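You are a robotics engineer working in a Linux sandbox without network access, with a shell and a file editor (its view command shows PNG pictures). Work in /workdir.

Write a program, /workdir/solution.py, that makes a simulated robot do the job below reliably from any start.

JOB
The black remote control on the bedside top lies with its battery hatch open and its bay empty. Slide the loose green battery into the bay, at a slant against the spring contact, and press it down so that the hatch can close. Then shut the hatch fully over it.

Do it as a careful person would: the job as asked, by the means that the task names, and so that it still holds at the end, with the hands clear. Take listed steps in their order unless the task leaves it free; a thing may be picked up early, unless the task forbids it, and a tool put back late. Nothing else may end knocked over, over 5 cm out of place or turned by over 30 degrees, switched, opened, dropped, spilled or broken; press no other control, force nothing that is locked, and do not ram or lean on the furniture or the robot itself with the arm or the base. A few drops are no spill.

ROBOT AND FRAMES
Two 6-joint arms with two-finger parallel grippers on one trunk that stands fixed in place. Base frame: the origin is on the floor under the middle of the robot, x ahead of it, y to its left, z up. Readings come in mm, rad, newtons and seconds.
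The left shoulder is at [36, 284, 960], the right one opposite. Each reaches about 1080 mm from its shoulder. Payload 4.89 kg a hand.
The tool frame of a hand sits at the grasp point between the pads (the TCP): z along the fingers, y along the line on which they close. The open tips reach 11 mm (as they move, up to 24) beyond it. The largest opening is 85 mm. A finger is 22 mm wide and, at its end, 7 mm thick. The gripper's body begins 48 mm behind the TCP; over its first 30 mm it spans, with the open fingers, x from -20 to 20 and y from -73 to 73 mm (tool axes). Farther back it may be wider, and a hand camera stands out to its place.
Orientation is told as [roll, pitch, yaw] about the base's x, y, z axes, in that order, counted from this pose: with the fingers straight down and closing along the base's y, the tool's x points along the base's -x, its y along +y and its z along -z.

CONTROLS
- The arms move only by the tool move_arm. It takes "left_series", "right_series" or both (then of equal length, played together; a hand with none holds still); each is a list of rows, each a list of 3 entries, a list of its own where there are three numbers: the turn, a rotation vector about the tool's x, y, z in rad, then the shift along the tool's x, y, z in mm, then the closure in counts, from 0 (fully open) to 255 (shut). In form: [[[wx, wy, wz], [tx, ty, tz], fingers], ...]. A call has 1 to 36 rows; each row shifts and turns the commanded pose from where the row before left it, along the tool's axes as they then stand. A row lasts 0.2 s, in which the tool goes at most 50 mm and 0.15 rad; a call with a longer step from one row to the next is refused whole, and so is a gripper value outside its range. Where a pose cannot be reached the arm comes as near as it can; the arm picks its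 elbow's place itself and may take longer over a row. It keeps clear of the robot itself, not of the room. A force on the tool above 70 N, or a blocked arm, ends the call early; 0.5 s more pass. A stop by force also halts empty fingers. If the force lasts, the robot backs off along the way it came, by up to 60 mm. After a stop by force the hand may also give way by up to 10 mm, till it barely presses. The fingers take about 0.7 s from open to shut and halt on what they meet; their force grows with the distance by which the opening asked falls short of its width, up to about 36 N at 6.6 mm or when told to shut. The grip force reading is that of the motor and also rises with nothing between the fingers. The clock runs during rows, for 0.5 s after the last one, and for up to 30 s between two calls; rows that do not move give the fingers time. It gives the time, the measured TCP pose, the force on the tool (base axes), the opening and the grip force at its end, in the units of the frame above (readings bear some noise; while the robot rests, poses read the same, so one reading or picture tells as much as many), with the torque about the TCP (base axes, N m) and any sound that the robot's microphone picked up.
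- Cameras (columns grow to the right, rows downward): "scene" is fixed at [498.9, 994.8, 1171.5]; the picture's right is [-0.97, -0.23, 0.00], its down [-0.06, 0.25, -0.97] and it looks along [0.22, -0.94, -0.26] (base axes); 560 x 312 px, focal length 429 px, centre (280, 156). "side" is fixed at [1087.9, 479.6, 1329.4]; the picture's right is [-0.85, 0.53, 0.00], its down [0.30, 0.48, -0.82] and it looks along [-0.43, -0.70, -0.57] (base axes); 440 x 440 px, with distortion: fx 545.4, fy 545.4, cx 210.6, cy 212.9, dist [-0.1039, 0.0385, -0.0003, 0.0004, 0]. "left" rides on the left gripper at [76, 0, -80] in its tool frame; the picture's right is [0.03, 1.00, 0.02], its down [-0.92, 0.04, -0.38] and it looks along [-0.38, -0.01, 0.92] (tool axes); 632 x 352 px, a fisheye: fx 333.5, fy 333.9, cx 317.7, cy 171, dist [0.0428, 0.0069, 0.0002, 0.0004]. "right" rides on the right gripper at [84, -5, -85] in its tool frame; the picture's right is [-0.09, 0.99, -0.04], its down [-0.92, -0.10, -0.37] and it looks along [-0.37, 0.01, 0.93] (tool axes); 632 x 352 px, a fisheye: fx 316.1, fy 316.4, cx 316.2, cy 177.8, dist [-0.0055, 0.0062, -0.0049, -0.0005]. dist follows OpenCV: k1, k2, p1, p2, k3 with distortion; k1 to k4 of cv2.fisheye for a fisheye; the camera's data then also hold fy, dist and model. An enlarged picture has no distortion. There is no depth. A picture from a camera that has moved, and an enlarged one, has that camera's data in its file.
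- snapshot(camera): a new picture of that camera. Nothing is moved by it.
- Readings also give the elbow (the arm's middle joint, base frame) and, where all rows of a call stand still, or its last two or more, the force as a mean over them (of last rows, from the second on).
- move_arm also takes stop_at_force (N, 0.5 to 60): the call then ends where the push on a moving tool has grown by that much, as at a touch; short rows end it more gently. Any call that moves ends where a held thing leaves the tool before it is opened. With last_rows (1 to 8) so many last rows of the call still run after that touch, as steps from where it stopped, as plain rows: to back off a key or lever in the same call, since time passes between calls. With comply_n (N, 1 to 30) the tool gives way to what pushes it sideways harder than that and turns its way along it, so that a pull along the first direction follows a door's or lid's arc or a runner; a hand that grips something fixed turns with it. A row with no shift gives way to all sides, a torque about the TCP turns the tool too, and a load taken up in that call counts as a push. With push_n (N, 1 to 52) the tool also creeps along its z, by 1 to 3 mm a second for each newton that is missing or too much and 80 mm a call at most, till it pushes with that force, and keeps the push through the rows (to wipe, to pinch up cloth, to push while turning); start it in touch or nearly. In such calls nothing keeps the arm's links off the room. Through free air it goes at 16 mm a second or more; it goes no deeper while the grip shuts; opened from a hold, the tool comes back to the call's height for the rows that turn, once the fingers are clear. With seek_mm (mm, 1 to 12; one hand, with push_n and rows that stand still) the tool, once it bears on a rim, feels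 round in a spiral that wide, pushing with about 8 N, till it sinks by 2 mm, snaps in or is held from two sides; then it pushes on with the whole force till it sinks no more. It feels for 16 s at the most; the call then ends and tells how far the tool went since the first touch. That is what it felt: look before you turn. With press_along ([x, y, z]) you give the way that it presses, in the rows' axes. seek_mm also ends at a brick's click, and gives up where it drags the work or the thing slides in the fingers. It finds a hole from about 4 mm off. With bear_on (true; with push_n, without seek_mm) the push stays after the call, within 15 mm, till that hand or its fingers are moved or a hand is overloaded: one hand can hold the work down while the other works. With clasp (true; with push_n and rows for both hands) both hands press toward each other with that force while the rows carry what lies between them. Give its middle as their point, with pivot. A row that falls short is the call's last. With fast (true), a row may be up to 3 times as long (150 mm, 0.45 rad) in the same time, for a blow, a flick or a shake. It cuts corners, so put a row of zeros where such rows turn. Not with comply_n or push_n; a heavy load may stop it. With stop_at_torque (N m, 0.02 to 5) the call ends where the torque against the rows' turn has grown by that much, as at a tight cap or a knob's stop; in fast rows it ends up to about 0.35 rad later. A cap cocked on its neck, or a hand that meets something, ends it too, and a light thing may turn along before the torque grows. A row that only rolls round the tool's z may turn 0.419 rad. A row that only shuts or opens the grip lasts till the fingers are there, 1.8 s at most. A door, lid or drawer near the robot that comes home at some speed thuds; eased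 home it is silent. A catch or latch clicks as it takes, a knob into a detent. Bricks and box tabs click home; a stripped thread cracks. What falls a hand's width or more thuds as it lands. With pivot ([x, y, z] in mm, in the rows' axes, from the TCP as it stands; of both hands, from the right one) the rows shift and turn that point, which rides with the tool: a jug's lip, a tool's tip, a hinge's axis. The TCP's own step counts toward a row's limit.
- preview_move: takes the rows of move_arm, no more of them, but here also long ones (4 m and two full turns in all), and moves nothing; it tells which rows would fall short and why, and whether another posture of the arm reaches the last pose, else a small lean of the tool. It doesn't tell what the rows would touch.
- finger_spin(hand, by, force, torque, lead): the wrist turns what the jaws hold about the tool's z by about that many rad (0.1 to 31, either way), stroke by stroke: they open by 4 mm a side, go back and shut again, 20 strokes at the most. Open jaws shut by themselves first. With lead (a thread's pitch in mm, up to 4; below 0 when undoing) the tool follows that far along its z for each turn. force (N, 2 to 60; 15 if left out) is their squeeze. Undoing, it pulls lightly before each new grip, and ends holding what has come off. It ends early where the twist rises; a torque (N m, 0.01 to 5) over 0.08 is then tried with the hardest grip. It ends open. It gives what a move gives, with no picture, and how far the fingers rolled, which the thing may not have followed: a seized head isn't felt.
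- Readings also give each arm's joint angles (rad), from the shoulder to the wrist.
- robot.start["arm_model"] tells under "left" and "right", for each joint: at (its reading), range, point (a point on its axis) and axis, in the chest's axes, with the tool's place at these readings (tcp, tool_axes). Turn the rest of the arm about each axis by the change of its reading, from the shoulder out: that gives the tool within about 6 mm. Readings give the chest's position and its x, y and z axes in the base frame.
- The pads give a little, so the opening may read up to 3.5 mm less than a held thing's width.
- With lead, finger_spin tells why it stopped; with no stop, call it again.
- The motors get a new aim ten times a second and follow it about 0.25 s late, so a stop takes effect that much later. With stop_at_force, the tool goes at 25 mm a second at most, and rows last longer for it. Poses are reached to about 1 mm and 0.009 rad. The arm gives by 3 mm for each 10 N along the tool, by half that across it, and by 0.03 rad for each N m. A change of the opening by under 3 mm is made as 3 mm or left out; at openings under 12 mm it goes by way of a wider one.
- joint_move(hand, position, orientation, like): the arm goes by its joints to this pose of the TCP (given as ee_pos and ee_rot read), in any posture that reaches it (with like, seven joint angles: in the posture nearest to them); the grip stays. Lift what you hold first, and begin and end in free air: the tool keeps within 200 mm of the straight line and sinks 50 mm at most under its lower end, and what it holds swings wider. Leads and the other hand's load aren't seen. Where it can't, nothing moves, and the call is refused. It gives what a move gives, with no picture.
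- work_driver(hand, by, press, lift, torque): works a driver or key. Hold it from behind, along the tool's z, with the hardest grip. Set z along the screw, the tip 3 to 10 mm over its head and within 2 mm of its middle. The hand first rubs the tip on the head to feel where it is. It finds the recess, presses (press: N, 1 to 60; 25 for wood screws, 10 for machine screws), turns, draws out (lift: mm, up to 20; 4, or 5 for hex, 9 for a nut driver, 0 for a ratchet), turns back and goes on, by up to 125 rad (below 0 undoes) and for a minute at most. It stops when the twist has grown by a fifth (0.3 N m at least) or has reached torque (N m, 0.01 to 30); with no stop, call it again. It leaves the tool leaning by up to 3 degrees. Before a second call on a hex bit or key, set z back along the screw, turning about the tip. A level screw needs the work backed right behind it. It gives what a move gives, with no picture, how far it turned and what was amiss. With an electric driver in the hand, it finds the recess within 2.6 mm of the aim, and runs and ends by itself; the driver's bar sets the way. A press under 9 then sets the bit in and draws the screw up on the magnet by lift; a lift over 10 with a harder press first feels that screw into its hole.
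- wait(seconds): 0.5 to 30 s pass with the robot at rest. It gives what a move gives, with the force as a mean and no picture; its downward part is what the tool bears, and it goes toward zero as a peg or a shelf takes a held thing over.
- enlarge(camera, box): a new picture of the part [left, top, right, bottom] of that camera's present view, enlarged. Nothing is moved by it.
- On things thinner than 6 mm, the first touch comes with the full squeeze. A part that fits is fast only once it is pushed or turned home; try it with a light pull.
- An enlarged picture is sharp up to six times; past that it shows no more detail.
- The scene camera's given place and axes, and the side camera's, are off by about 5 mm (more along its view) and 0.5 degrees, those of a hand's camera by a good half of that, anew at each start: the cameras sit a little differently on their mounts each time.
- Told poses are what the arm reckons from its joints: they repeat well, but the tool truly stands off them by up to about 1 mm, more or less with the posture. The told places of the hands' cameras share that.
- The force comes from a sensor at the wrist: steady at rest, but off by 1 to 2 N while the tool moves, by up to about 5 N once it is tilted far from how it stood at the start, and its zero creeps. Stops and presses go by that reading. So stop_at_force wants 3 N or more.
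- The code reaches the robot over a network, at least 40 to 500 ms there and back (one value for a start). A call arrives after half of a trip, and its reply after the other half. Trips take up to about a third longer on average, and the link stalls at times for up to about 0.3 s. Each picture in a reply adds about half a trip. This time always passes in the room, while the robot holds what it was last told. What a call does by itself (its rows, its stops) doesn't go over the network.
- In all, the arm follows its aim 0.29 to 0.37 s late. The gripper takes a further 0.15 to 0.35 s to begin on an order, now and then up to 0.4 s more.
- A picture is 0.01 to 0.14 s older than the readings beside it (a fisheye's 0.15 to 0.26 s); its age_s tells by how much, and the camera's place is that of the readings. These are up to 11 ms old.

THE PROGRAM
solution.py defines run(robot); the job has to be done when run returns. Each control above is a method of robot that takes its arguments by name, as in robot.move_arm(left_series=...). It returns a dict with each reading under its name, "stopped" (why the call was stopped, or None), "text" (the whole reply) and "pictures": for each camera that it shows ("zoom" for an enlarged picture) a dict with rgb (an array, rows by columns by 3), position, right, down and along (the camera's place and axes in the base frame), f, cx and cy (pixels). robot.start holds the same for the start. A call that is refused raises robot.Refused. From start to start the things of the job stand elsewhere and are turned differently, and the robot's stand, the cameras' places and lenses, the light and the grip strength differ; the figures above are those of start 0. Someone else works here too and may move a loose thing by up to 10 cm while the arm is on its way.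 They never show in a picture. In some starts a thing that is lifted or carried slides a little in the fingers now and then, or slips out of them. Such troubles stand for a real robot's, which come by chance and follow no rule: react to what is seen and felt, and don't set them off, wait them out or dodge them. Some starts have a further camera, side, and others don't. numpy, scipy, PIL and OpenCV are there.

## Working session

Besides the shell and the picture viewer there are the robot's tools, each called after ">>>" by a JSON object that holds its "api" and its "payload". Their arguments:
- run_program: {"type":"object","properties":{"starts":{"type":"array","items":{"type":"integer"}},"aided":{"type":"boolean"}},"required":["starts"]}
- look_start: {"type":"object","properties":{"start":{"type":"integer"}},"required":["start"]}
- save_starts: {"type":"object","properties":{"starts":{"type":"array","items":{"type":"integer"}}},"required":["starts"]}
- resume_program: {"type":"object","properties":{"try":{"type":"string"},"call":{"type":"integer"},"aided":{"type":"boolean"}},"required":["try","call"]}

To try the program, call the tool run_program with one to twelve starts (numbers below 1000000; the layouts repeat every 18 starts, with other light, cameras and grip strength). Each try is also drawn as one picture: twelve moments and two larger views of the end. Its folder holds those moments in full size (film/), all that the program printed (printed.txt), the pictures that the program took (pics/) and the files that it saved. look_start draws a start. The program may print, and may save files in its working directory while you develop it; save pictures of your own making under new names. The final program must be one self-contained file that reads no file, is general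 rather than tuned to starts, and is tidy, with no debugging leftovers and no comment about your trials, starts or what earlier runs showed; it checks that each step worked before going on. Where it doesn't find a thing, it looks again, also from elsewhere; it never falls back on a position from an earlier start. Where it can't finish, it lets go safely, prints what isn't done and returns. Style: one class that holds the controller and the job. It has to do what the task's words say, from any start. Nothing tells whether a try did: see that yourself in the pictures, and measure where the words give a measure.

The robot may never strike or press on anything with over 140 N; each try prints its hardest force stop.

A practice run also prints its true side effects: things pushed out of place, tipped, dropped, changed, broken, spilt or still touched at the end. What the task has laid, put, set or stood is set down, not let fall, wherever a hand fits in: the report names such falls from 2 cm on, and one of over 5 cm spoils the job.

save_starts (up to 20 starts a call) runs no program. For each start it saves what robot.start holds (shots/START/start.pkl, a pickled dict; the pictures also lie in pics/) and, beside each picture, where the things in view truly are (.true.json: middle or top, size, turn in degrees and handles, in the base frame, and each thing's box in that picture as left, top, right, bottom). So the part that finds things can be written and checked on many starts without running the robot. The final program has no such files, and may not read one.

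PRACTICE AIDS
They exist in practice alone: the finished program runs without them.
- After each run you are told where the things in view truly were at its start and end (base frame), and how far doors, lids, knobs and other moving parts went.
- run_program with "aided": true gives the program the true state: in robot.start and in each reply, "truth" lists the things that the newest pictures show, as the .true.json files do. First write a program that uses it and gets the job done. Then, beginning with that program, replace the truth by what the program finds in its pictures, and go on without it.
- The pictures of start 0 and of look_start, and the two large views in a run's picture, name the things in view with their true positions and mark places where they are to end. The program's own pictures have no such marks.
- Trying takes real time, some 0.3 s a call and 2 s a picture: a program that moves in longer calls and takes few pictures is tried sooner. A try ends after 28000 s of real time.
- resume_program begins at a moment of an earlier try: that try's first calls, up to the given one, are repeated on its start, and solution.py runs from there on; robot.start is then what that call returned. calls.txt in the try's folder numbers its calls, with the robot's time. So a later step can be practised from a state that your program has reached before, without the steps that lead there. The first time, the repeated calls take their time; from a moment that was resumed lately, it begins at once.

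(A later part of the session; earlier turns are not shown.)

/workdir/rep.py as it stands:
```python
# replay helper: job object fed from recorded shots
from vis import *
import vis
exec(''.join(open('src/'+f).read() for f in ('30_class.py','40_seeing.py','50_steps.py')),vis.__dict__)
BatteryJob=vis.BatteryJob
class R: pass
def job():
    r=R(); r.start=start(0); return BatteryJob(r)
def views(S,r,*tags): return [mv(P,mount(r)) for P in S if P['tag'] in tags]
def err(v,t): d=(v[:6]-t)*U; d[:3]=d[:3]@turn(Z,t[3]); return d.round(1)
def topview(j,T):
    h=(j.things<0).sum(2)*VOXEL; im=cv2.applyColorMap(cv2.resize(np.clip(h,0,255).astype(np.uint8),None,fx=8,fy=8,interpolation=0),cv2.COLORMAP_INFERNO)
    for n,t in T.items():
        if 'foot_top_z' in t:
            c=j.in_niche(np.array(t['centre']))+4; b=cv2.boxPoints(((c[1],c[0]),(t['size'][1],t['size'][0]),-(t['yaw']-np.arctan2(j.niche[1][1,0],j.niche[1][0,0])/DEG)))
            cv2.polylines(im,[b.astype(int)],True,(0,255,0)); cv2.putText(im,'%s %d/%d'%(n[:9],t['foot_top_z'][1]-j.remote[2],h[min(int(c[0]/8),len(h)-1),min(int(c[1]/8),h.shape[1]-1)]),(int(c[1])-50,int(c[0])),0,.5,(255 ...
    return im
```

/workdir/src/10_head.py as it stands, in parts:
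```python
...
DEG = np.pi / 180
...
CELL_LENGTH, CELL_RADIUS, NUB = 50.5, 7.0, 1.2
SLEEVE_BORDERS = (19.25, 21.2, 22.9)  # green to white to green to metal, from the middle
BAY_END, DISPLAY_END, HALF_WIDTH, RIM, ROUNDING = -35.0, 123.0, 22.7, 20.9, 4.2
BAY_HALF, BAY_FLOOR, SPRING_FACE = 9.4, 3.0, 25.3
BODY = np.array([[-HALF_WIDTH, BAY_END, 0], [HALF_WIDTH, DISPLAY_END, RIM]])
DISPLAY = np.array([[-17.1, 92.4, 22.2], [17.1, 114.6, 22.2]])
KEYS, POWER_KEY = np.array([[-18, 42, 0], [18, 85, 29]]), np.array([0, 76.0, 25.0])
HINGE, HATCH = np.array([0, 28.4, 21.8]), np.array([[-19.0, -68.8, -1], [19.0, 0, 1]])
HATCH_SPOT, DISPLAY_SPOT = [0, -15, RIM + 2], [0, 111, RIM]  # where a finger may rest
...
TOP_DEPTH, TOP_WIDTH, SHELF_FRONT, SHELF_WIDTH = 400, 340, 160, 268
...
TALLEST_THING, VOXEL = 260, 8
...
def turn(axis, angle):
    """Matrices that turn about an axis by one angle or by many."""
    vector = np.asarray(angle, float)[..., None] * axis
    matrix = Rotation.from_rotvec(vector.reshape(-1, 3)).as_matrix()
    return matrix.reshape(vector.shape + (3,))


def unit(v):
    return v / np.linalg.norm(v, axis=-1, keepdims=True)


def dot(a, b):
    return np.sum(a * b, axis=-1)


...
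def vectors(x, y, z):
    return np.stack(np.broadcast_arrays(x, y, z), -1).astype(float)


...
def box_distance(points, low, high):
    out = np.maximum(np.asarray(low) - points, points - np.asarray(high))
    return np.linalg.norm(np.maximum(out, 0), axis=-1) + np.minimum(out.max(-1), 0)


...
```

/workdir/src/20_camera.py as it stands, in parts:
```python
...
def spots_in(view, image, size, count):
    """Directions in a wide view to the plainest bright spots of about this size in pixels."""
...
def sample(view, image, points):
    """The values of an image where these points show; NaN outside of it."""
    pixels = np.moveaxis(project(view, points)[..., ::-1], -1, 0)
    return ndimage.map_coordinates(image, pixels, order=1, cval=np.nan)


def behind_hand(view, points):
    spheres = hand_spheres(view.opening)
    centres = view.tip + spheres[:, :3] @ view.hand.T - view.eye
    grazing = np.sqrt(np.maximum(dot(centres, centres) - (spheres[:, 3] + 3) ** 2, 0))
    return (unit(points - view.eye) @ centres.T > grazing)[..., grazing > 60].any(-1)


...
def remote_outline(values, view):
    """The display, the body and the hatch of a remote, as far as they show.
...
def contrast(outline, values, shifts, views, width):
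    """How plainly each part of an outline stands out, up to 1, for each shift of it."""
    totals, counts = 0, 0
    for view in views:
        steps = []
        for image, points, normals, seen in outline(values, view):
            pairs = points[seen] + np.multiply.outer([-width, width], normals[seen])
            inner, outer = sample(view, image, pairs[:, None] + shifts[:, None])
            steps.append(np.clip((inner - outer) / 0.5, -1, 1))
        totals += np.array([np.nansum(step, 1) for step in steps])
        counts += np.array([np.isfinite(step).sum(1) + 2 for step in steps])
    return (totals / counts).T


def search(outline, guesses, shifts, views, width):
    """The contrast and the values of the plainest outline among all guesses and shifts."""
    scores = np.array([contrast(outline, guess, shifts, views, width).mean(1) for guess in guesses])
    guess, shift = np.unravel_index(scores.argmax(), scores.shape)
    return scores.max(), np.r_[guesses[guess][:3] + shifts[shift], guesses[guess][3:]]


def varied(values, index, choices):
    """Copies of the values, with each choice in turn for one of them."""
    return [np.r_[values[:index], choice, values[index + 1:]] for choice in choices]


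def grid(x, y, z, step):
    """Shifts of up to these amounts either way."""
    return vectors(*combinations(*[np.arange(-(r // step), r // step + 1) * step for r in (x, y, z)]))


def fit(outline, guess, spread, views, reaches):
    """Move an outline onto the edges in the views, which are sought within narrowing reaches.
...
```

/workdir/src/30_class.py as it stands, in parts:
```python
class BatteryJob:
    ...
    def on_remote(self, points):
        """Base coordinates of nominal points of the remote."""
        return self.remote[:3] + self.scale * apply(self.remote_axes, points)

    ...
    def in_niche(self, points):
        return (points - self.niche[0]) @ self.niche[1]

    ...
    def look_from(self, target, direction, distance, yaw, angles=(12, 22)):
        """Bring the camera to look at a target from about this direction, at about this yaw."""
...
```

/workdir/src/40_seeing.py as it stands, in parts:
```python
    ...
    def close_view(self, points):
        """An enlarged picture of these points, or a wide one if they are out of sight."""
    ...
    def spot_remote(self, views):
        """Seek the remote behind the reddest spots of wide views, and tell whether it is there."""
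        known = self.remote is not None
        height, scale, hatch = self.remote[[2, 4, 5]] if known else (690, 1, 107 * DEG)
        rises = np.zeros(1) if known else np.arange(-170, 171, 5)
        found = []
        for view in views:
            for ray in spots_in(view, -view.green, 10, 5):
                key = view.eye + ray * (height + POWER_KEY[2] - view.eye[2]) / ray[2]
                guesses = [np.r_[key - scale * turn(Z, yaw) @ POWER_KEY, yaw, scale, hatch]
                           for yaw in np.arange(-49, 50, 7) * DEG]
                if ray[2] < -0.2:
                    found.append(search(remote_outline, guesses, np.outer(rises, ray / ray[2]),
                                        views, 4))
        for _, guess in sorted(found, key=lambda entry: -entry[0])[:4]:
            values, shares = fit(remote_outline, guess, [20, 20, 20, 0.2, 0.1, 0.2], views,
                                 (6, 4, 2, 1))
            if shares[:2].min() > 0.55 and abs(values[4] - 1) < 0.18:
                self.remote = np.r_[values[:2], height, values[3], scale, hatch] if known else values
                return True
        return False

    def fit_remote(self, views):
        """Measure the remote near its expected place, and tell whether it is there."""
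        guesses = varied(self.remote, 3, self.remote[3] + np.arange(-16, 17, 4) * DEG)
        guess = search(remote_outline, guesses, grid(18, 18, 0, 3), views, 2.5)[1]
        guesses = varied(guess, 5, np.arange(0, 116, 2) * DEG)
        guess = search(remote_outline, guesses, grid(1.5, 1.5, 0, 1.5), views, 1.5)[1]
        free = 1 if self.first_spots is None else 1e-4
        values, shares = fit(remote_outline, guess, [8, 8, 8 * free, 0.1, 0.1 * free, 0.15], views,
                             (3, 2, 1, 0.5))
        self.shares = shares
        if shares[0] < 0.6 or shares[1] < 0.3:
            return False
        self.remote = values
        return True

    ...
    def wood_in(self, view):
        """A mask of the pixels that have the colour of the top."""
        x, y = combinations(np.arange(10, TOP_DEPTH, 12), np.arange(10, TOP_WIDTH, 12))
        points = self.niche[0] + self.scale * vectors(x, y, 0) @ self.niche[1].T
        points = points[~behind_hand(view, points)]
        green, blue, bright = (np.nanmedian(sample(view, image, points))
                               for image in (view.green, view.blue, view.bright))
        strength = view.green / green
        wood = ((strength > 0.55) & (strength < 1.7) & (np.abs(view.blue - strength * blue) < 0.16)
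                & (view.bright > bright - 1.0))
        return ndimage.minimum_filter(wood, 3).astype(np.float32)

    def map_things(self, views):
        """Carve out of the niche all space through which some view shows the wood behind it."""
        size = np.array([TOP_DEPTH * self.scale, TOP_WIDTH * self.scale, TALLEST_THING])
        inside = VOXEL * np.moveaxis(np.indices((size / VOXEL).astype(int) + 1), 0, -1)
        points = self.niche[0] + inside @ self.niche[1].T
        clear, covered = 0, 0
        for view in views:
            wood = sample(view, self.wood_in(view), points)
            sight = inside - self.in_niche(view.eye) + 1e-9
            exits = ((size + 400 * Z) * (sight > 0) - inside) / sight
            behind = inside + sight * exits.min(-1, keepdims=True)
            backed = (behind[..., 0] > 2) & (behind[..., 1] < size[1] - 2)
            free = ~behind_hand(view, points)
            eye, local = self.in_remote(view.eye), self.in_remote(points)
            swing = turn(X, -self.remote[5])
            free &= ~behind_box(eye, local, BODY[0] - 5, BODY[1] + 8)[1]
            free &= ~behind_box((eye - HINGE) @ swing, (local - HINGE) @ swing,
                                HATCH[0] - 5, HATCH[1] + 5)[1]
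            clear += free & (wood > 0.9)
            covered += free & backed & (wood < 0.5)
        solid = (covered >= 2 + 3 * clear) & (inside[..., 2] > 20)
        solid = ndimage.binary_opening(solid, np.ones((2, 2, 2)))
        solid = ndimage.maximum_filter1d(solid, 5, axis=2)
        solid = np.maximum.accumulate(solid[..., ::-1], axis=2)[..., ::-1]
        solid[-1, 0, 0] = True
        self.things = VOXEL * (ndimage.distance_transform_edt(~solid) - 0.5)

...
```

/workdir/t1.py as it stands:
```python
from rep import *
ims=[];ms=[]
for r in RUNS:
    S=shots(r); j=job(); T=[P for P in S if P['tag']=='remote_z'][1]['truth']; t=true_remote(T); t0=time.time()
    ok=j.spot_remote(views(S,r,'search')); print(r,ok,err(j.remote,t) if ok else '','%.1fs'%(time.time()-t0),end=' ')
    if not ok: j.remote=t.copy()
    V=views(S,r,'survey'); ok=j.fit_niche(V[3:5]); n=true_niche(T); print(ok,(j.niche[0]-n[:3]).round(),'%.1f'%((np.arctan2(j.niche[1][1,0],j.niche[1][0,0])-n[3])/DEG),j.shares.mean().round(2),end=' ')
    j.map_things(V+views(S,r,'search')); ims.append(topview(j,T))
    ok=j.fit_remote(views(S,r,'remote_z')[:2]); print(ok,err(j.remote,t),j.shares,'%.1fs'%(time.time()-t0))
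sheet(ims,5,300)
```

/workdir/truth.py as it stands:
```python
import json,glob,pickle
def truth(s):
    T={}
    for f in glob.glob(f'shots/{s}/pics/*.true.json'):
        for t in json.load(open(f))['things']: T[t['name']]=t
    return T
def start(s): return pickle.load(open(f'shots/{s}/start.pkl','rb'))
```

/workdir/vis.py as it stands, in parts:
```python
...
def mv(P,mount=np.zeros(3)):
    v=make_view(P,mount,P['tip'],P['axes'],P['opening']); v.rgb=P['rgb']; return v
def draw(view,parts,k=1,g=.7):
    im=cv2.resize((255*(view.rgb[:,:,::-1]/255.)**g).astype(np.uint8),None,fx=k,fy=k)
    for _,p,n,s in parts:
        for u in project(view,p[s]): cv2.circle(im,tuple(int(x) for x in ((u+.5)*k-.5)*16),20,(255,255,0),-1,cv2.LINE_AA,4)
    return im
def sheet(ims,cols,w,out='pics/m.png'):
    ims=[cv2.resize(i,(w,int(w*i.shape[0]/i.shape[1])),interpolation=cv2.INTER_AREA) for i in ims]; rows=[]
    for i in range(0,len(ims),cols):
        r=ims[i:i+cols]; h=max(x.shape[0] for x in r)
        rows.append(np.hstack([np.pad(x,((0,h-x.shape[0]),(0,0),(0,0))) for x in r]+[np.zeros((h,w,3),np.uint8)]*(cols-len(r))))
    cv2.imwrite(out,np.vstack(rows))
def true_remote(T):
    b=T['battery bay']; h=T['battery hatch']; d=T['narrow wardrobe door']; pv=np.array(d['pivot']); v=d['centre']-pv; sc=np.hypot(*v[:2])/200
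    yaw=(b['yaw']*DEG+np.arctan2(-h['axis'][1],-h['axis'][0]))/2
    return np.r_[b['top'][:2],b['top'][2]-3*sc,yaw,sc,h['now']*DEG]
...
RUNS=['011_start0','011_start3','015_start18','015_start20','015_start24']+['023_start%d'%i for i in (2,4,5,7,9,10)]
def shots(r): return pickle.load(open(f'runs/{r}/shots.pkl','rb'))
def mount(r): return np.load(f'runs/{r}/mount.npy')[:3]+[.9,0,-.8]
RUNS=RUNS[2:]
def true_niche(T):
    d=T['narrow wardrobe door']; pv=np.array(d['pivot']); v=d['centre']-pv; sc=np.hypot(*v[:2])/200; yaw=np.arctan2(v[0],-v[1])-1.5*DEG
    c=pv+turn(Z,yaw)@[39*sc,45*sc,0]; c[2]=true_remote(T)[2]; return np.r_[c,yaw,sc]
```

View /workdir/pics/m.png

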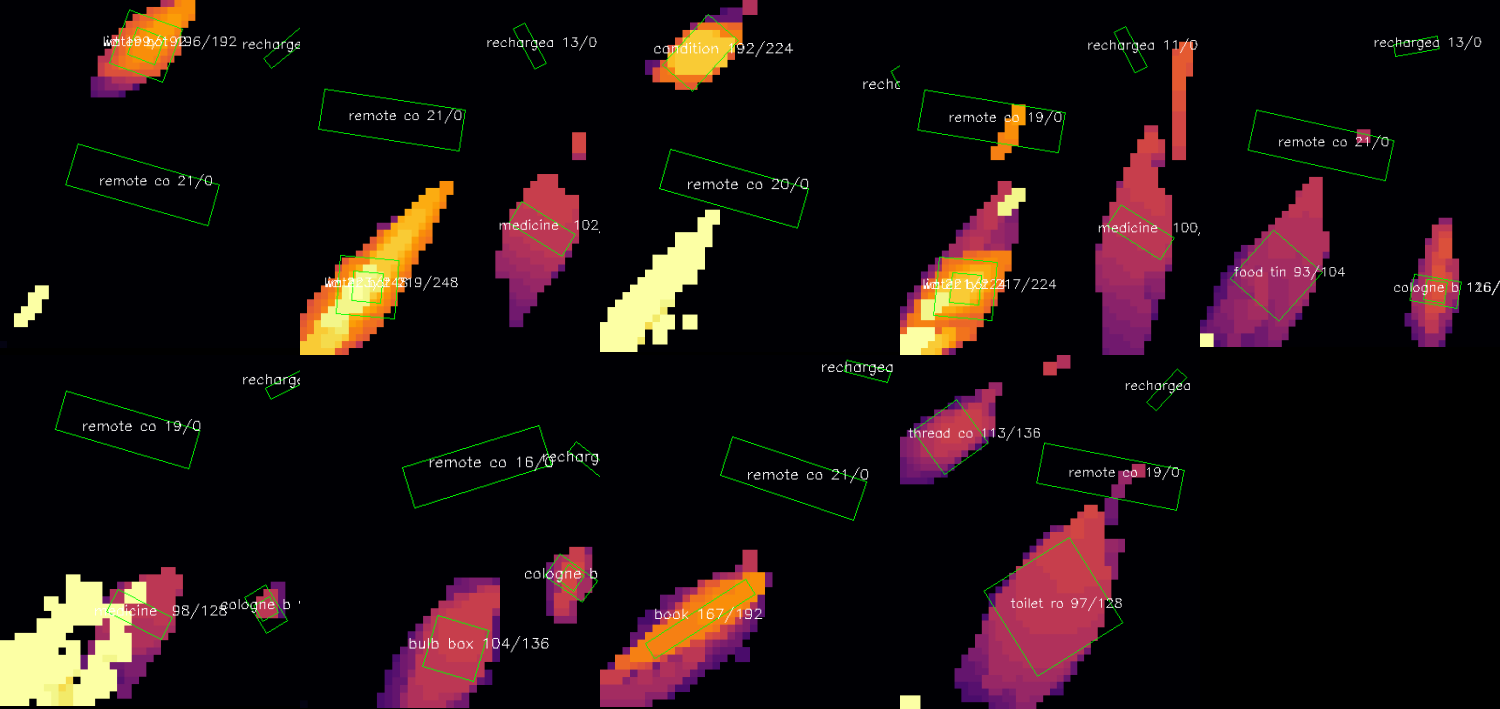

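```bash
cd /workdir && python - <<'E'
s=open('src/40_seeing.py').read()
a=s.index('        solid = (covered >= 2 + 3'); b=s.index('        solid[-1, 0, 0]')
s=s[:a]+'''        votes = np.where(clear > 0, -0.5 * np.minimum(clear, 2), covered > 1) * (inside[..., 2] > 12)
        support = np.cumsum(votes, axis=2)
        heights = ndimage.grey_opening(support.argmax(2) * (support.max(2) > 2), 2)[..., None]
        solid = (heights > 0) & (inside[..., 2] <= VOXEL * heights + 24)
'''+s[b:]
s=s.replace("bright - 1.0))","bright - 1.3))")
s=s.replace('''[:4]:
            values, shares''','''[:4]:
            guess = search(remote_outline, varied(guess, 4, np.arange(0.91, 1.1, 0.03)),
                           grid(6, 9, 6, 3), views, 3)[1]
            values, shares''')
a=s.index("        guesses = varied(guess, 5"); b=s.index("        self.shares = shares\n        if shares[0]")
s=s[:a]+'''        free = 1 if self.first_spots is None else 1e-4
        spread = [8, 8, 8 * free, 0.1, 0.1 * free, 0.1]
        guess = fit(remote_outline, guess, spread, views, (5, 3, 2))[0]
        guess = search(remote_outline, varied(guess, 5, np.arange(0, 114, 2) * DEG), np.zeros((1, 3)),
                       views, 1.5)[1]
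        values, shares = fit(remote_outline, guess, spread, views, (2, 1, 1, 0.5))
'''+s[b:]
open('src/40_seeing.py','w').write(s)
c=open('src/20_camera.py').read().replace("np.isfinite(step).sum(1) + 2","np.isfinite(step).sum(1) + 5")
open('src/20_camera.py','w').write(c)
t=open('t1.py').read()
t=t.replace("sheet(ims","""    j.first_spots=1; out=[]
    for tag in ('folded_z','swung_z','shut_z'):
        Ps=[P for P in S if P['tag']==tag]
        if not Ps: continue
        t=true_remote(Ps[-1]['truth']); j.remote[[0,1,3,5]]=t[[0,1,3,5]]+[8,-9,.1,.1]
        ok=j.fit_remote(views(S,r,tag)); out.append('%s %d %s %s'%(tag[:3],ok,err(j.remote,t)[[0,1,3,5]],j.shares.round(1)))
    if out: print('    ',*out)
sheet(ims""").replace("print(ok,(j.niche","0 and print(ok,(j.niche")
open('t1.py','w').write(t)
E
python t1.py
```

```text
015_start18 True [-3.8  6.2  0.5 -0.9 -7.2 -7.9] 2.1s True [-0.8  1.3  0.2 -0.2 -0.5 -1.1] [0.96 0.65 0.84] 3.5s
     fol 1 [-1.1  0.9  0.2 -0.8] [1.  0.8 0.8] swu 1 [-1.2  0.3 -0.   1.4] [1.  0.7 0.5] shu 1 [-1.   0.7 -0.2  2. ] [1.  0.7 0.9]
015_start20 True [-0.7  0.7  0.5 -0.8 -1.8 -1.9] 2.1s True [-0.6  0.2  1.1 -0.4 -0.5 -1.2] [0.98 0.7  0.64] 3.4s
015_start24 True [-4.2  2.2  0.4 -1.9 -2.7 -2.2] 1.9s True [-1.3  2.2  1.  -0.6 -0.9 -1.6] [0.98 0.59 0.91] 3.2s
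     fol 1 [-0.1  2.1 -0.5 -1.5] [1.  0.7 0.5] swu 1 [-1.4  2.5 -0.7  1.2] [1.  0.5 0.4] shu 1 [-0.4  2.1 -0.5  0.9] [1.  0.6 0.6]
023_start2 True [-1.3 -0.2  2.3 -0.6 -1.8 -2. ] 2.0s True [-1.5  0.1  2.3  0.  -1.3 -0.8] [0.98 0.52 0.49] 3.4s
023_start4 True [-0.4  2.1  0.8  0.1 -2.2 -1.7] 2.3s True [-0.5  0.6  0.2  0.  -1.2 -1.3] [0.98 0.79 0.9 ] 3.7s
023_start5 True [ 2.2 -0.9  0.1  0.4 -1.3 -1.1] 2.0s True [ 0.3  0.3  0.4  0.2 -0.6 -1. ] [0.98 0.69 0.82] 3.3s
     fol 1 [ 0.7  0.3  0.3 -0.1] [1.  0.7 0.6] swu 1 [0.5 0.2 0.2 3.2] [1.  0.5 0.4] shu 1 [-0.4  0.5  0.2  0.9] [1.  0.7 0.6]
023_start7 True [-2.2  2.4  4.1 -0.3 -4.3 -2.7] 2.0s True [ 0.1 -0.7  0.7 -0.  -0.3 -1. ] [0.98 0.67 0.88] 3.2s
     fol 1 [ 0.5 -0.6  0.1 -1. ] [1.  0.6 0.6] swu 1 [ 0.3  0.3 -0.2  2.9] [1.  0.7 0.9] shu 1 [ 0.3 -0.3 -0.1  1.5] [1.  0.6 0.9]
023_start9 True [ 0.  -0.1 -1.  -0.5 -0.6 -1.6] 2.4s True [-0.7  0.3  0.2 -0.4 -0.3 -1.2] [0.98 0.68 0.85] 3.7s
     fol 1 [-0.5  0.2  0.1  0.1] [1.  0.7 0.6] swu 1 [-0.6 -0.1 -0.   2.4] [1.  0.7 0.5] shu 1 [-1.   0.6 -0.2  0.8] [1.  0.6 0.6]
023_start10 True [-0.8 -1.3  2.3  0.5 -2.1 -0.9] 2.1s True [-0.4 -1.  -0.6  0.1  0.2 -0.7] [0.98 0.91 0.85] 3.4s
     fol 1 [ 0.3 -1.3  0.1  0.3] [1.  0.9 0.8] swu 1 [-0.3 -0.9  0.   3.2] [1.  0.9 0.9] shu 1 [-0.  -1.6  0.2  1.3] [1.  1.  0.9]
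```

View /workdir/pics/m.png

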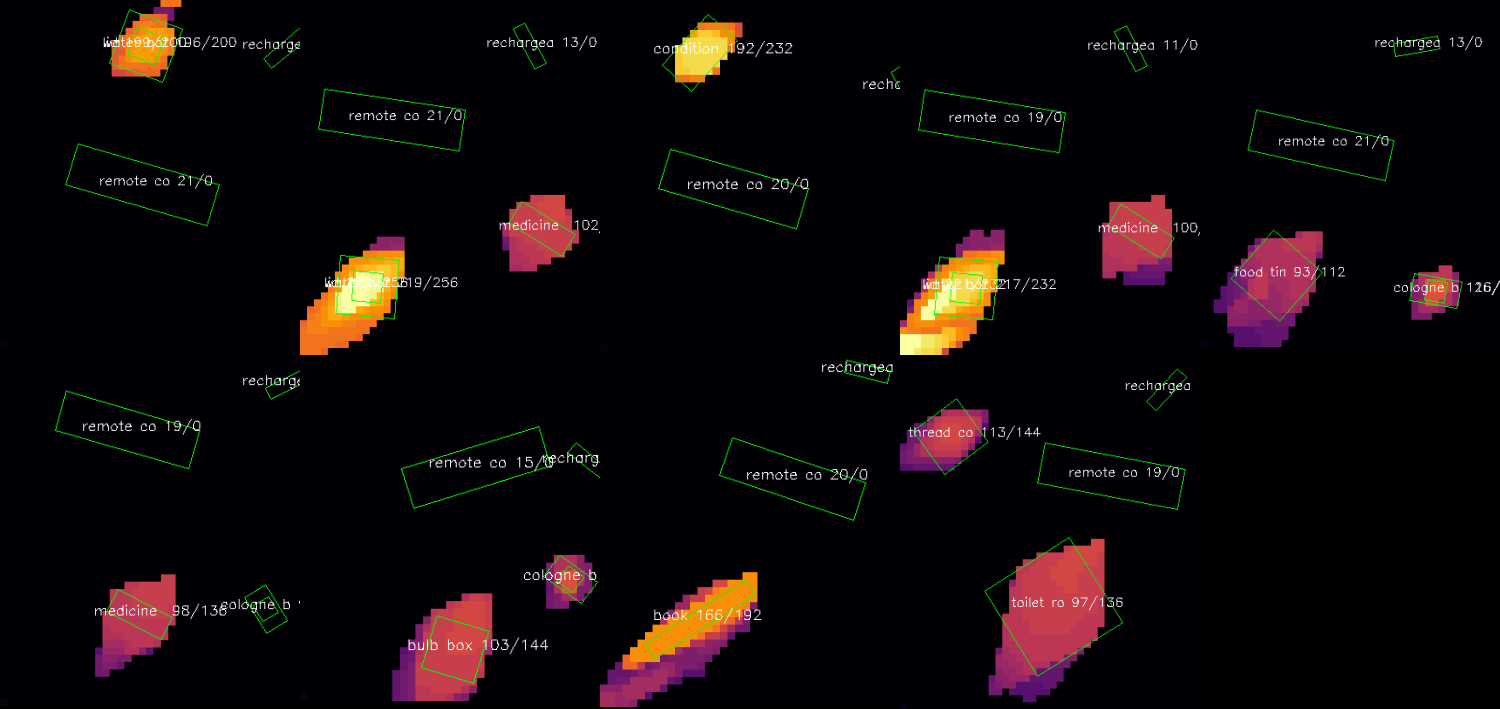

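```bash
cd /workdir && sed -i 's/        votes = np.where(clear > 0, -0.5 \* np.minimum(clear, 2), covered > 1) \* (inside\[..., 2\] > 12)/        votes = np.where(covered >= 2 + 2 * clear, 1, -0.5 * np.minimum(clear, 2))\n        votes[inside[..., 2] < 12] = 0/' src/40_seeing.py && cat > t3.py <<'E'
from vis import *
import vis
def outl(v,view):
    w,y0,y1,ro,dw,d0,d1,dz,hw,hl,hy,hz,off,th=v[6:]
    vis.BODY=np.array([[-w,y0,0],[w,y1,RIM]]); vis.ROUNDING=ro; vis.DISPLAY=np.array([[-dw,d0,dz],[dw,d1,dz]]); vis.HATCH=np.array([[-hw,-hl,off-th],[hw,0,off+th]]); vis.HINGE=np.array([0,hy,hz])
    return remote_outline(v[:6],view)
ims=[]
for tag in ('remote_z','folded_z','shut_z'):
  R=[]
  for r in RUNS:
    S=shots(r); m=mount(r); Ps=[P for P in S if P['tag']==tag][:2]
    if not Ps: continue
    V=[mv(P,m) for P in Ps]; t=true_remote(Ps[1]['truth'])
    g=np.r_[t,22.7,-35,123,4.2,17.1,92.4,114.6,22.2,19,68.8,28.4,21.8,0,1]
    v,q=fit(outl,g,np.r_[5,5,5,.1,1e-4,1e-4,1,2,1,1,1,1,.001,.001,1,3,.001,.001,1,.5],V,(2,1,1,.5))
    d=(v[:6]-t)*U; d[:3]=d[:3]@turn(Z,t[3]); R.append(np.r_[d[:4],v[6:]])
    if tag=='shut_z' and len(ims)<6: ims+=[draw(w,outl(v,w)[2:],g=.55) for w in V[:2]]
  print(tag,np.median(R,0),'\n',np.std(R,0))
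sheet(ims,3,520)
E
python t3.py
```

```text
remote_z [ -0.62  -0.47   0.16  -0.07  22.43 -33.94 122.91   4.11  17.1   92.41 114.6   22.2   19.04  69.16  28.4   21.8   -0.91   0.98] 
 [0.49 0.81 0.82 0.22 0.2  0.57 0.32 0.38 0.1  0.14 0.   0.   0.28 0.41 0.   0.   0.34 0.13]
folded_z [ -0.33  -0.15   0.06  -0.08  22.26 -34.33 122.94   4.22  17.14  92.3  114.6   22.2   19.23  69.92  28.4   21.8    0.55   0.96] 
 [0.45 0.87 0.86 0.21 0.13 0.45 0.15 0.19 0.07 0.13 0.   0.   0.09 0.35 0.   0.   0.37 0.21]Traceback (most recent call last):
  File "/workdir/t3.py", line 13, in <module>
    V=[mv(P,m) for P in Ps]; t=true_remote(Ps[1]['truth'])
                                           ~~^^^
IndexError: list index out of range
```

View /workdir/pics/m.png

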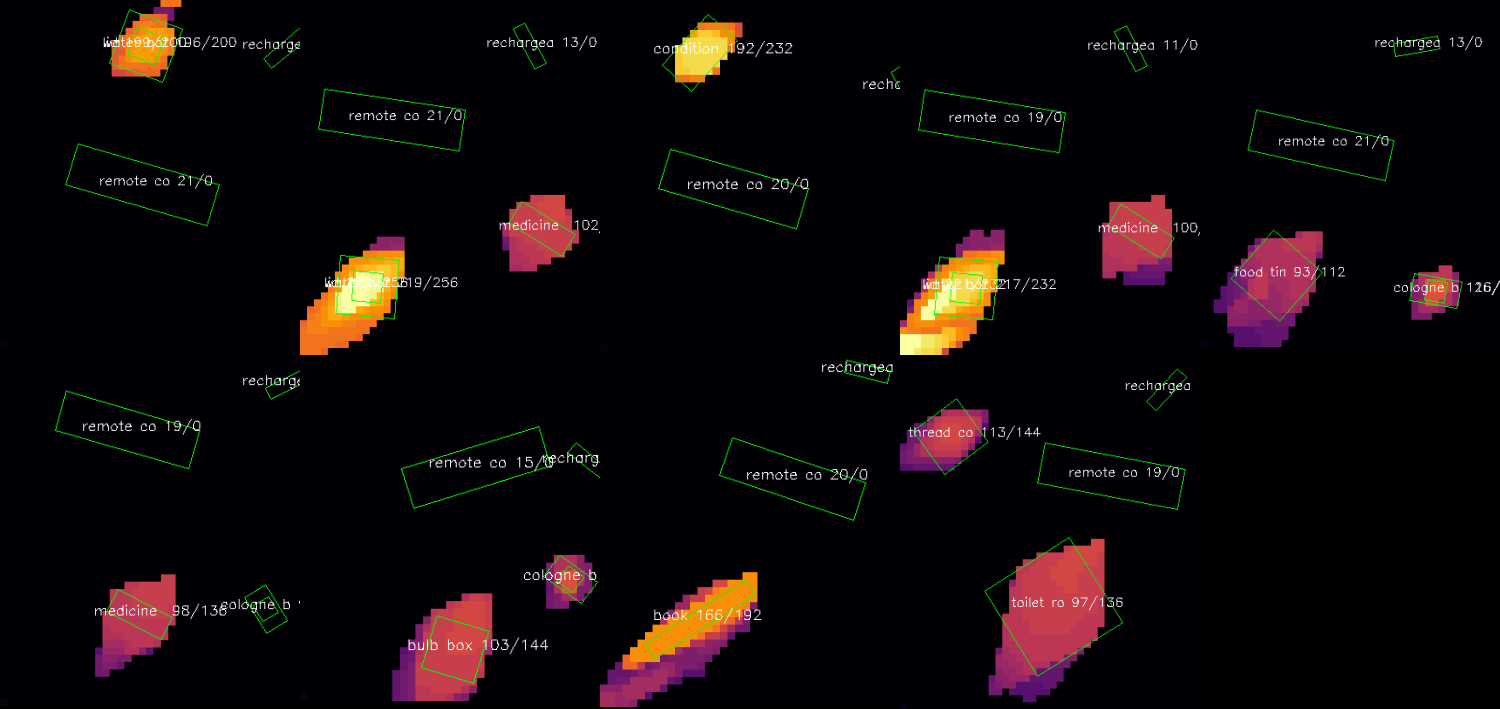

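```bash
cd /workdir && sed -i "s/Ps\[1\]\['truth'\]/Ps[-1]['truth']/; s/22.7,-35,123,4.2,17.1,92.4,114.6,22.2,19,68.8,28.4,21.8,0,1/22.4,-34.4,122.7,4.2,17.1,92.1,114.3,22.2,19.1,68.2,27.0,23.1,0.5,1/; s/'folded_z','shut_z'/'folded_z','swung_z','shut_z'/" t3.py && python t3.py
```

```text
remote_z [ -0.63  -0.13   0.14  -0.08  22.34 -34.23 122.58   3.96  17.11  92.08 114.3   22.2   19.1   68.36  27.    23.1    0.53   0.96] 
 [0.49 0.8  0.82 0.21 0.19 0.58 0.31 0.36 0.11 0.14 0.   0.   0.25 0.4  0.   0.   0.31 0.15]
folded_z [ -0.35   0.12   0.05  -0.11  22.21 -34.58 122.63   4.13  17.14  92.   114.3   22.2   19.25  68.28  27.    23.1    0.64   0.95] 
 [0.44 0.87 0.86 0.2  0.12 0.45 0.15 0.2  0.08 0.13 0.   0.   0.11 0.35 0.   0.   0.27 0.2 ]
swung_z [ -0.83   0.25   0.08  -0.19  22.18 -34.59 122.71   4.18  17.16  91.97 114.3   22.2   19.18  68.34  27.    23.1    0.58   1.02] 
 [0.83 0.83 0.34 0.32 0.2  0.22 0.06 0.14 0.07 0.14 0.   0.   0.16 0.17 0.   0.   0.18 0.03]
shut_z [ -0.56   0.5   -0.1   -0.12  22.48 -34.7  122.65   4.16  17.1   92.04 114.3   22.2   19.28  68.18  27.    23.1   -0.19   0.76] 
 [0.53 0.82 0.81 0.3  0.26 0.52 0.14 0.24 0.08 0.13 0.   0.   0.15 0.41 0.   0.   0.33 0.13]
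```

View /workdir/pics/m.png

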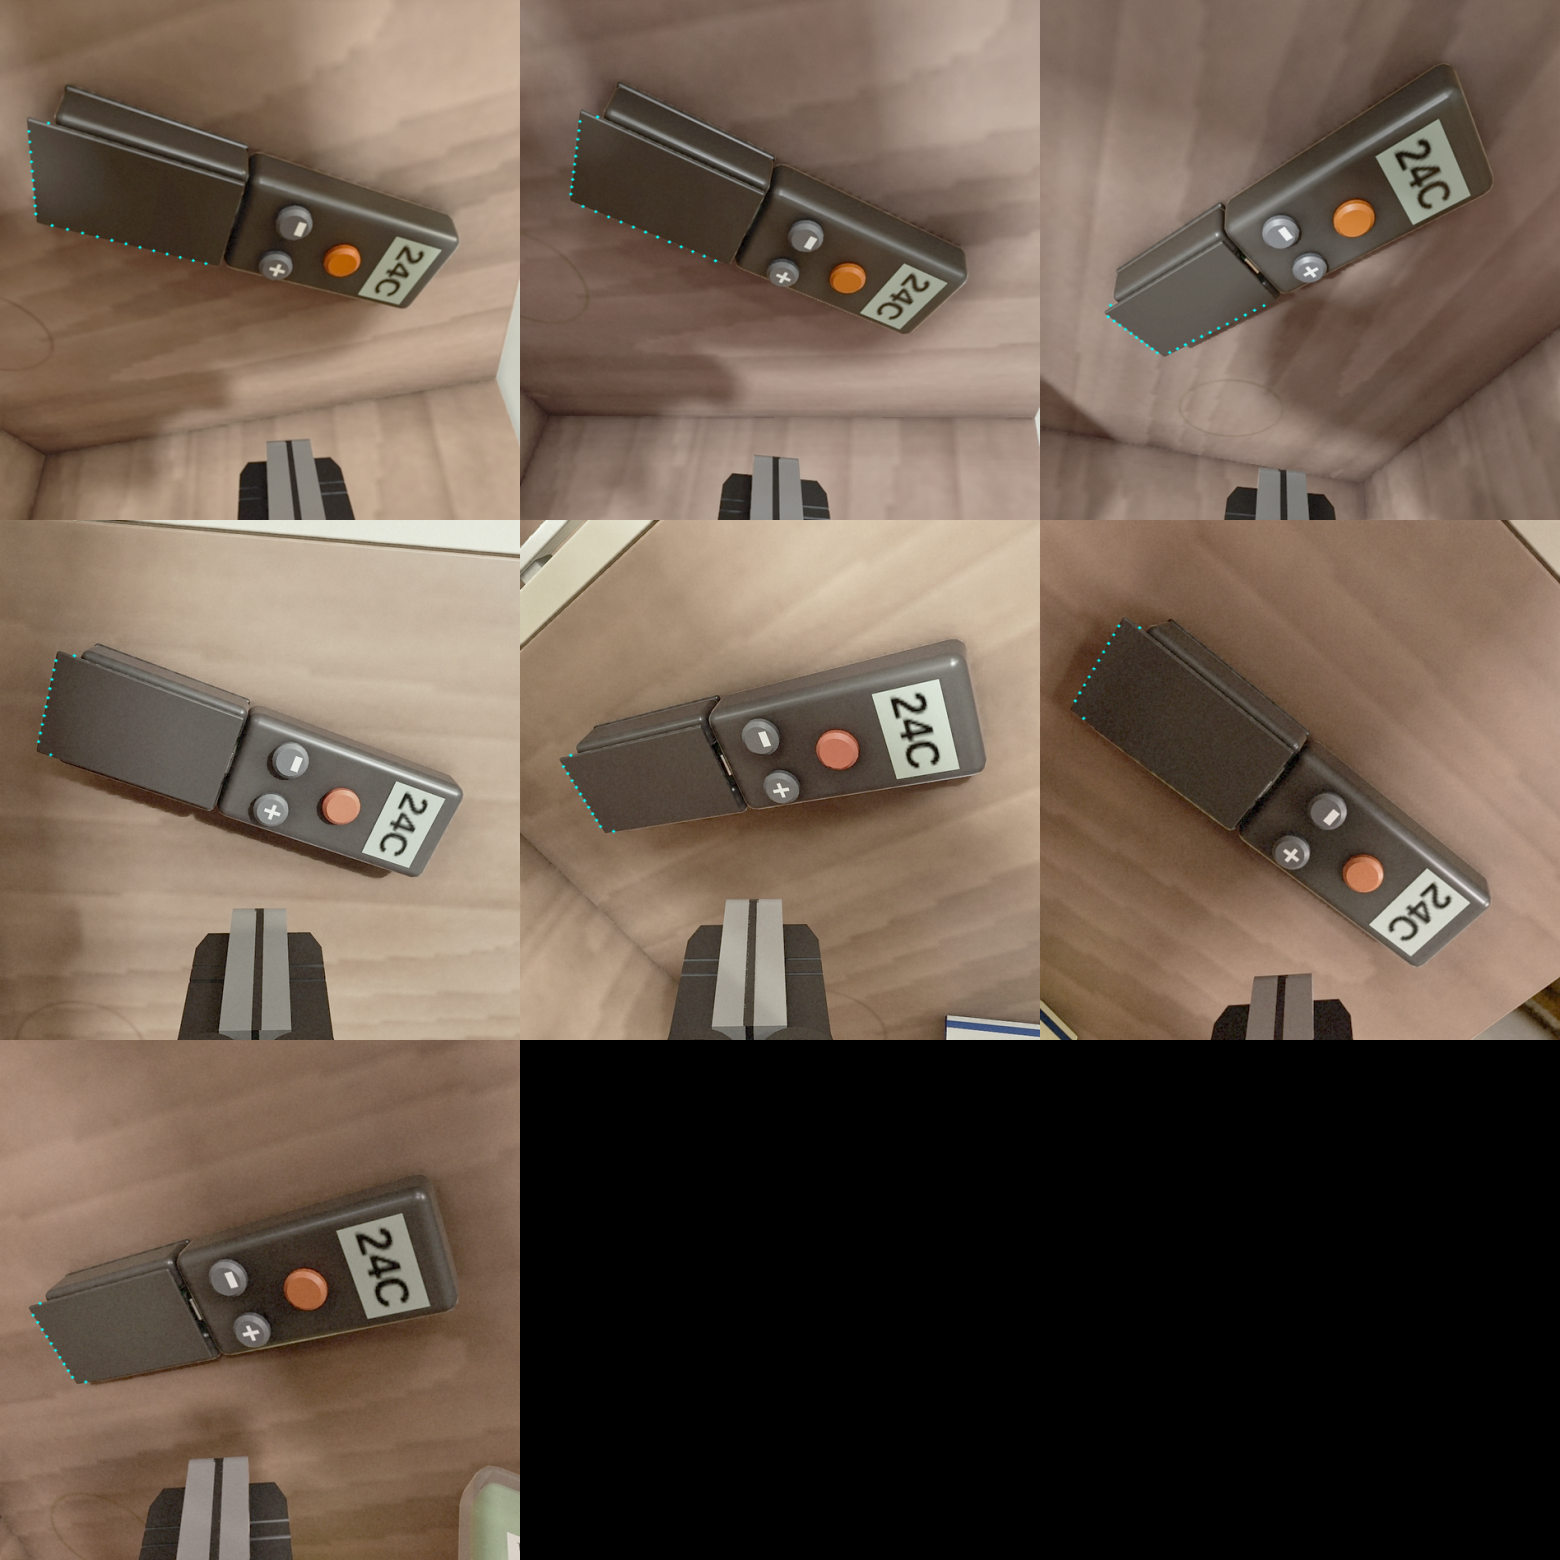

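```bash
cd /workdir && python - <<'E'
h=open('src/10_head.py').read()
h=h.replace("-35.0, 123.0, 22.7, 20.9, 4.2","-34.6, 122.7, 22.4, 20.9, 4.2").replace("[[-17.1, 92.4, 22.2], [17.1, 114.6, 22.2]]","[[-17.1, 92.1, 22.2], [17.1, 114.3, 22.2]]")
h=h.replace("np.array([0, 28.4, 21.8]), np.array([[-19.0, -68.8, -1], [19.0, 0, 1]])","np.array([0, 27.2, 23.0]), np.array([[-19.2, -68.3, -0.5], [19.2, 0, 1.5]])")
open('src/10_head.py','w').write(h)
E
cat >> src/40_seeing.py <<'E'
    def spot_battery(self, views):
        """Poses on the top that look like the battery in wide views, the plainest first."""
        height = self.remote[2] + self.scale * CELL_RADIUS
        shifts = np.vstack([grid(20, 20, 0, 4) + rise * Z for rise in (0, RIM / 2, RIM)])
        found, tried = [], []
        for view in views:
            for ray in spots_in(view, np.minimum(view.green, 0.5), 20, 12):
                middle = view.eye + ray * (height - view.eye[2]) / ray[2]
                outside = box_distance(self.in_niche(middle) / self.scale, 0, [TOP_DEPTH, TOP_WIDTH, 9])
                if ray[2] < 0 and outside < 25 and all(np.linalg.norm(middle - p) > 10 for p in tried):
                    tried.append(middle)
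                    guesses = [np.r_[middle, yaw, self.scale, 0] for yaw in np.arange(0, 180, 15) * DEG]
                    found.append(search(battery_outline, guesses, shifts, views, 3))
        poses = []
        for score, pose in sorted(found, key=lambda entry: -entry[0]):
            if score > 0.3 and all(np.linalg.norm(pose[:3] - p[:3]) > 30 for p in poses):
                poses.append(pose)
                self.shares = np.r_[self.shares, score]
        return poses[:3]

    def battery_view(self, middle):
        return self.close_view(middle + grid(32, 32, 0, 32))

    def battery_pose(self, middle, direction):
        return np.r_[middle, np.arctan2(-direction[0], direction[1]), self.scale,
                     np.arcsin(direction[2])]

    def fit_battery(self, guesses, shifts, spread, views):
        """The middle and direction of the battery near these poses, or None."""
        guess = search(battery_outline, guesses, shifts, views, 1)[1]
        values, shares = fit(battery_outline, guess, spread, views, (1.5, 1, 0.5, 0.5))
        self.shares = shares
        if shares[0] > 0.4 and shares[1:].max() > 0.5:
            return values[:3], turn(Z, values[3]) @ turn(X, values[5]) @ Y
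        return None

    def nub_at(self, middle, outward, views):
        """How much relief shows in the middle of one end of the battery; NaN if it is hidden."""
        end = middle + self.scale * (CELL_LENGTH - NUB) / 2 * outward
        across = unit(np.cross(outward, Z))
        u, v = np.meshgrid(*[np.linspace(-3.5, 3.5, 15)] * 2)
        points = end + u[..., None] * across + v[..., None] * np.cross(across, outward)
        reliefs = [np.nan]
        for view in views:
            if dot(unit(view.eye - end), outward) > 0.35 and not behind_hand(view, end):
                relief = ndimage.gaussian_laplace(sample(view, view.bright, points), 1, mode="nearest")
                reliefs.append(np.abs(relief[np.hypot(u, v) < 3.3]).mean())
        return np.fmax.reduce(reliefs)

    def measure_battery(self, pose):
        """Look at what may be the battery from both ends, and tell whether it is."""
        views = []
        for yaw in (pose[3], pose[3] + np.pi):
            outward = turn(Z, yaw) @ Y
            self.look_from(pose[:3], outward + Z, 170, np.arctan2(-outward[1], -outward[0]), (14, 24))
            views.append(self.battery_view(pose[:3]))
        return self.judge_battery(pose, views)

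    def judge_battery(self, pose, views):
        raised = pose[2] > self.remote[2] + 2 * CELL_RADIUS
        guesses = [pose + [0, 0, 0, yaw, 0, pitch] for yaw in np.array([-8, 0, 8]) * DEG
                   for pitch in np.array([0, -13, 13, -26, 26] if raised else [0]) * DEG]
        cell = self.fit_battery(guesses, grid(6, 6, 10 if raised else 0, 1.2),
                                [5, 5, 5, 0.2, 1e-4, 0.2 if raised else 1e-4], views)
        if cell is None:
            return False
        ahead, behind = np.nan_to_num([self.nub_at(cell[0], side * cell[1], views) for side in (1, -1)],
                                      nan=NUB_RELIEF)
        self.reliefs = ahead, behind
        if ahead > behind:
            cell = cell[0] + self.scale * NUB * cell[1], -cell[1]
        self.cell = cell
        return ahead != behind

    def battery_in_bay(self, views):
        crest = self.on_remote(vectors(0, np.linspace(-14, 8, 12), BAY_FLOOR + 2 * CELL_RADIUS))
        return any(np.mean(sample(view, view.green, crest) > 0.2) > 0.8 for view in views)

E
echo "NUB_RELIEF = 0.02" >> src/10_head.py
cat > t2.py <<'E'
from rep import *
def cerr(c,T):
    t=T['rechargeable battery']; A=turn(Z,t['yaw']*DEG); d=c[1]@A; return np.r_[(c[0]-t['centre'])@A,np.arctan2(-d[0],d[1])/DEG,np.arcsin(d[2])/DEG].round(1)
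for r in RUNS:
    S=shots(r); j=job(); T=[P for P in S if P['tag']=='remote_z'][1]['truth']; j.remote=true_remote(T); n=true_niche(T); j.niche=n[:3],turn(Z,n[3]); t0=time.time()
    V=views(S,r,'survey'); j.shares=[]; ps=j.spot_battery([V[1],V[3],V[4],V[5]]); print(r[4:],j.shares,(ps[0][:3]-T['rechargeable battery']['centre']).round(),'%.1fs'%(time.time()-t0),end=' ')
    Ps=[P for P in S if P['tag']=='cell_z']; ok=j.judge_battery(ps[0],views(S,r,'cell_z'))
    print(ok,j.shares,*((cerr(j.cell,Ps[-1]['truth']),(1000*np.array(j.reliefs)).round()) if ok else ()),end=' ')
    P=[P for P in S if P['tag']=='hover_z'][-1]; t=P['truth']['rechargeable battery']; print('hover nub %.0f'%(1000*j.nub_at(np.array(t['centre']),-turn(Z,t['yaw']*DEG)@Y,[mv(P,mount(r))])),end=' ')
    out=''
    for tag in ('remote_z','rest_z','seated_z'):
        for P in S:
            if P['tag']==tag: j.remote=true_remote(P['truth']); out+='01'[j.battery_in_bay([mv(P,mount(r))])]
        out+=' '
    print(out)
E
python t2.py
```

```text
start18 [0.6] [ 1. -1.  0.] 3.0s False [0. 0. 0.] hover nub 71 0000 1 1 
start20 [0.56 0.32 0.31] [4. 1. 0.] 3.7s True [0.96 0.96 0.96] [ 0.2  0.   0.9  0.3 -0. ] [66.  5.] hover nub 53 0000   
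start24 [0.57] [-0.  1. -0.] 3.6s True [0.96 0.94 0.92] [ 0.3  0.7  0.5 -0.4  0. ] [ 2. 53.] hover nub 31 0000 1 1 
start2 [0.62] [ 2. -1.  0.] 3.9s False [0.21 0.12 0.  ] hover nub 75 0000   
start4 [0.6] [ 1. -0.  0.] 2.6s True [0.96 0.64 0.64] [-0.2  2.   0.4  0.4 -0. ] [ 6. 50.] hover nub 71 00   
start5 [0.62] [-0. -5. -0.] 2.5s True [0.96 0.94 0.96] [-0.5 -0.1  0.4  0.8 -0. ] [65. 12.] hover nub 70 00 11 1 
start7 [0.6 0.3] [-0. -3. -0.] 3.3s True [0.96 0.96 0.94] [-0.4  0.2  0.8 -0.2 -0. ] [ 8. 67.] hover nub 56 00 11 1 
start9 [0.56] [-2.  1. -0.] 3.0s True [0.9  0.92 0.96] [-0.2  0.4 -0.2  0.   0. ] [ 7. 48.] hover nub 39 00 11 1 
start10 [0.55 0.35] [-1. -2.  0.] 2.3s True [0.96 0.96 0.96] [-0.5 -0.2  0.3 -0.2 -0. ] [12. 70.] hover nub 73 00 11 1 
```

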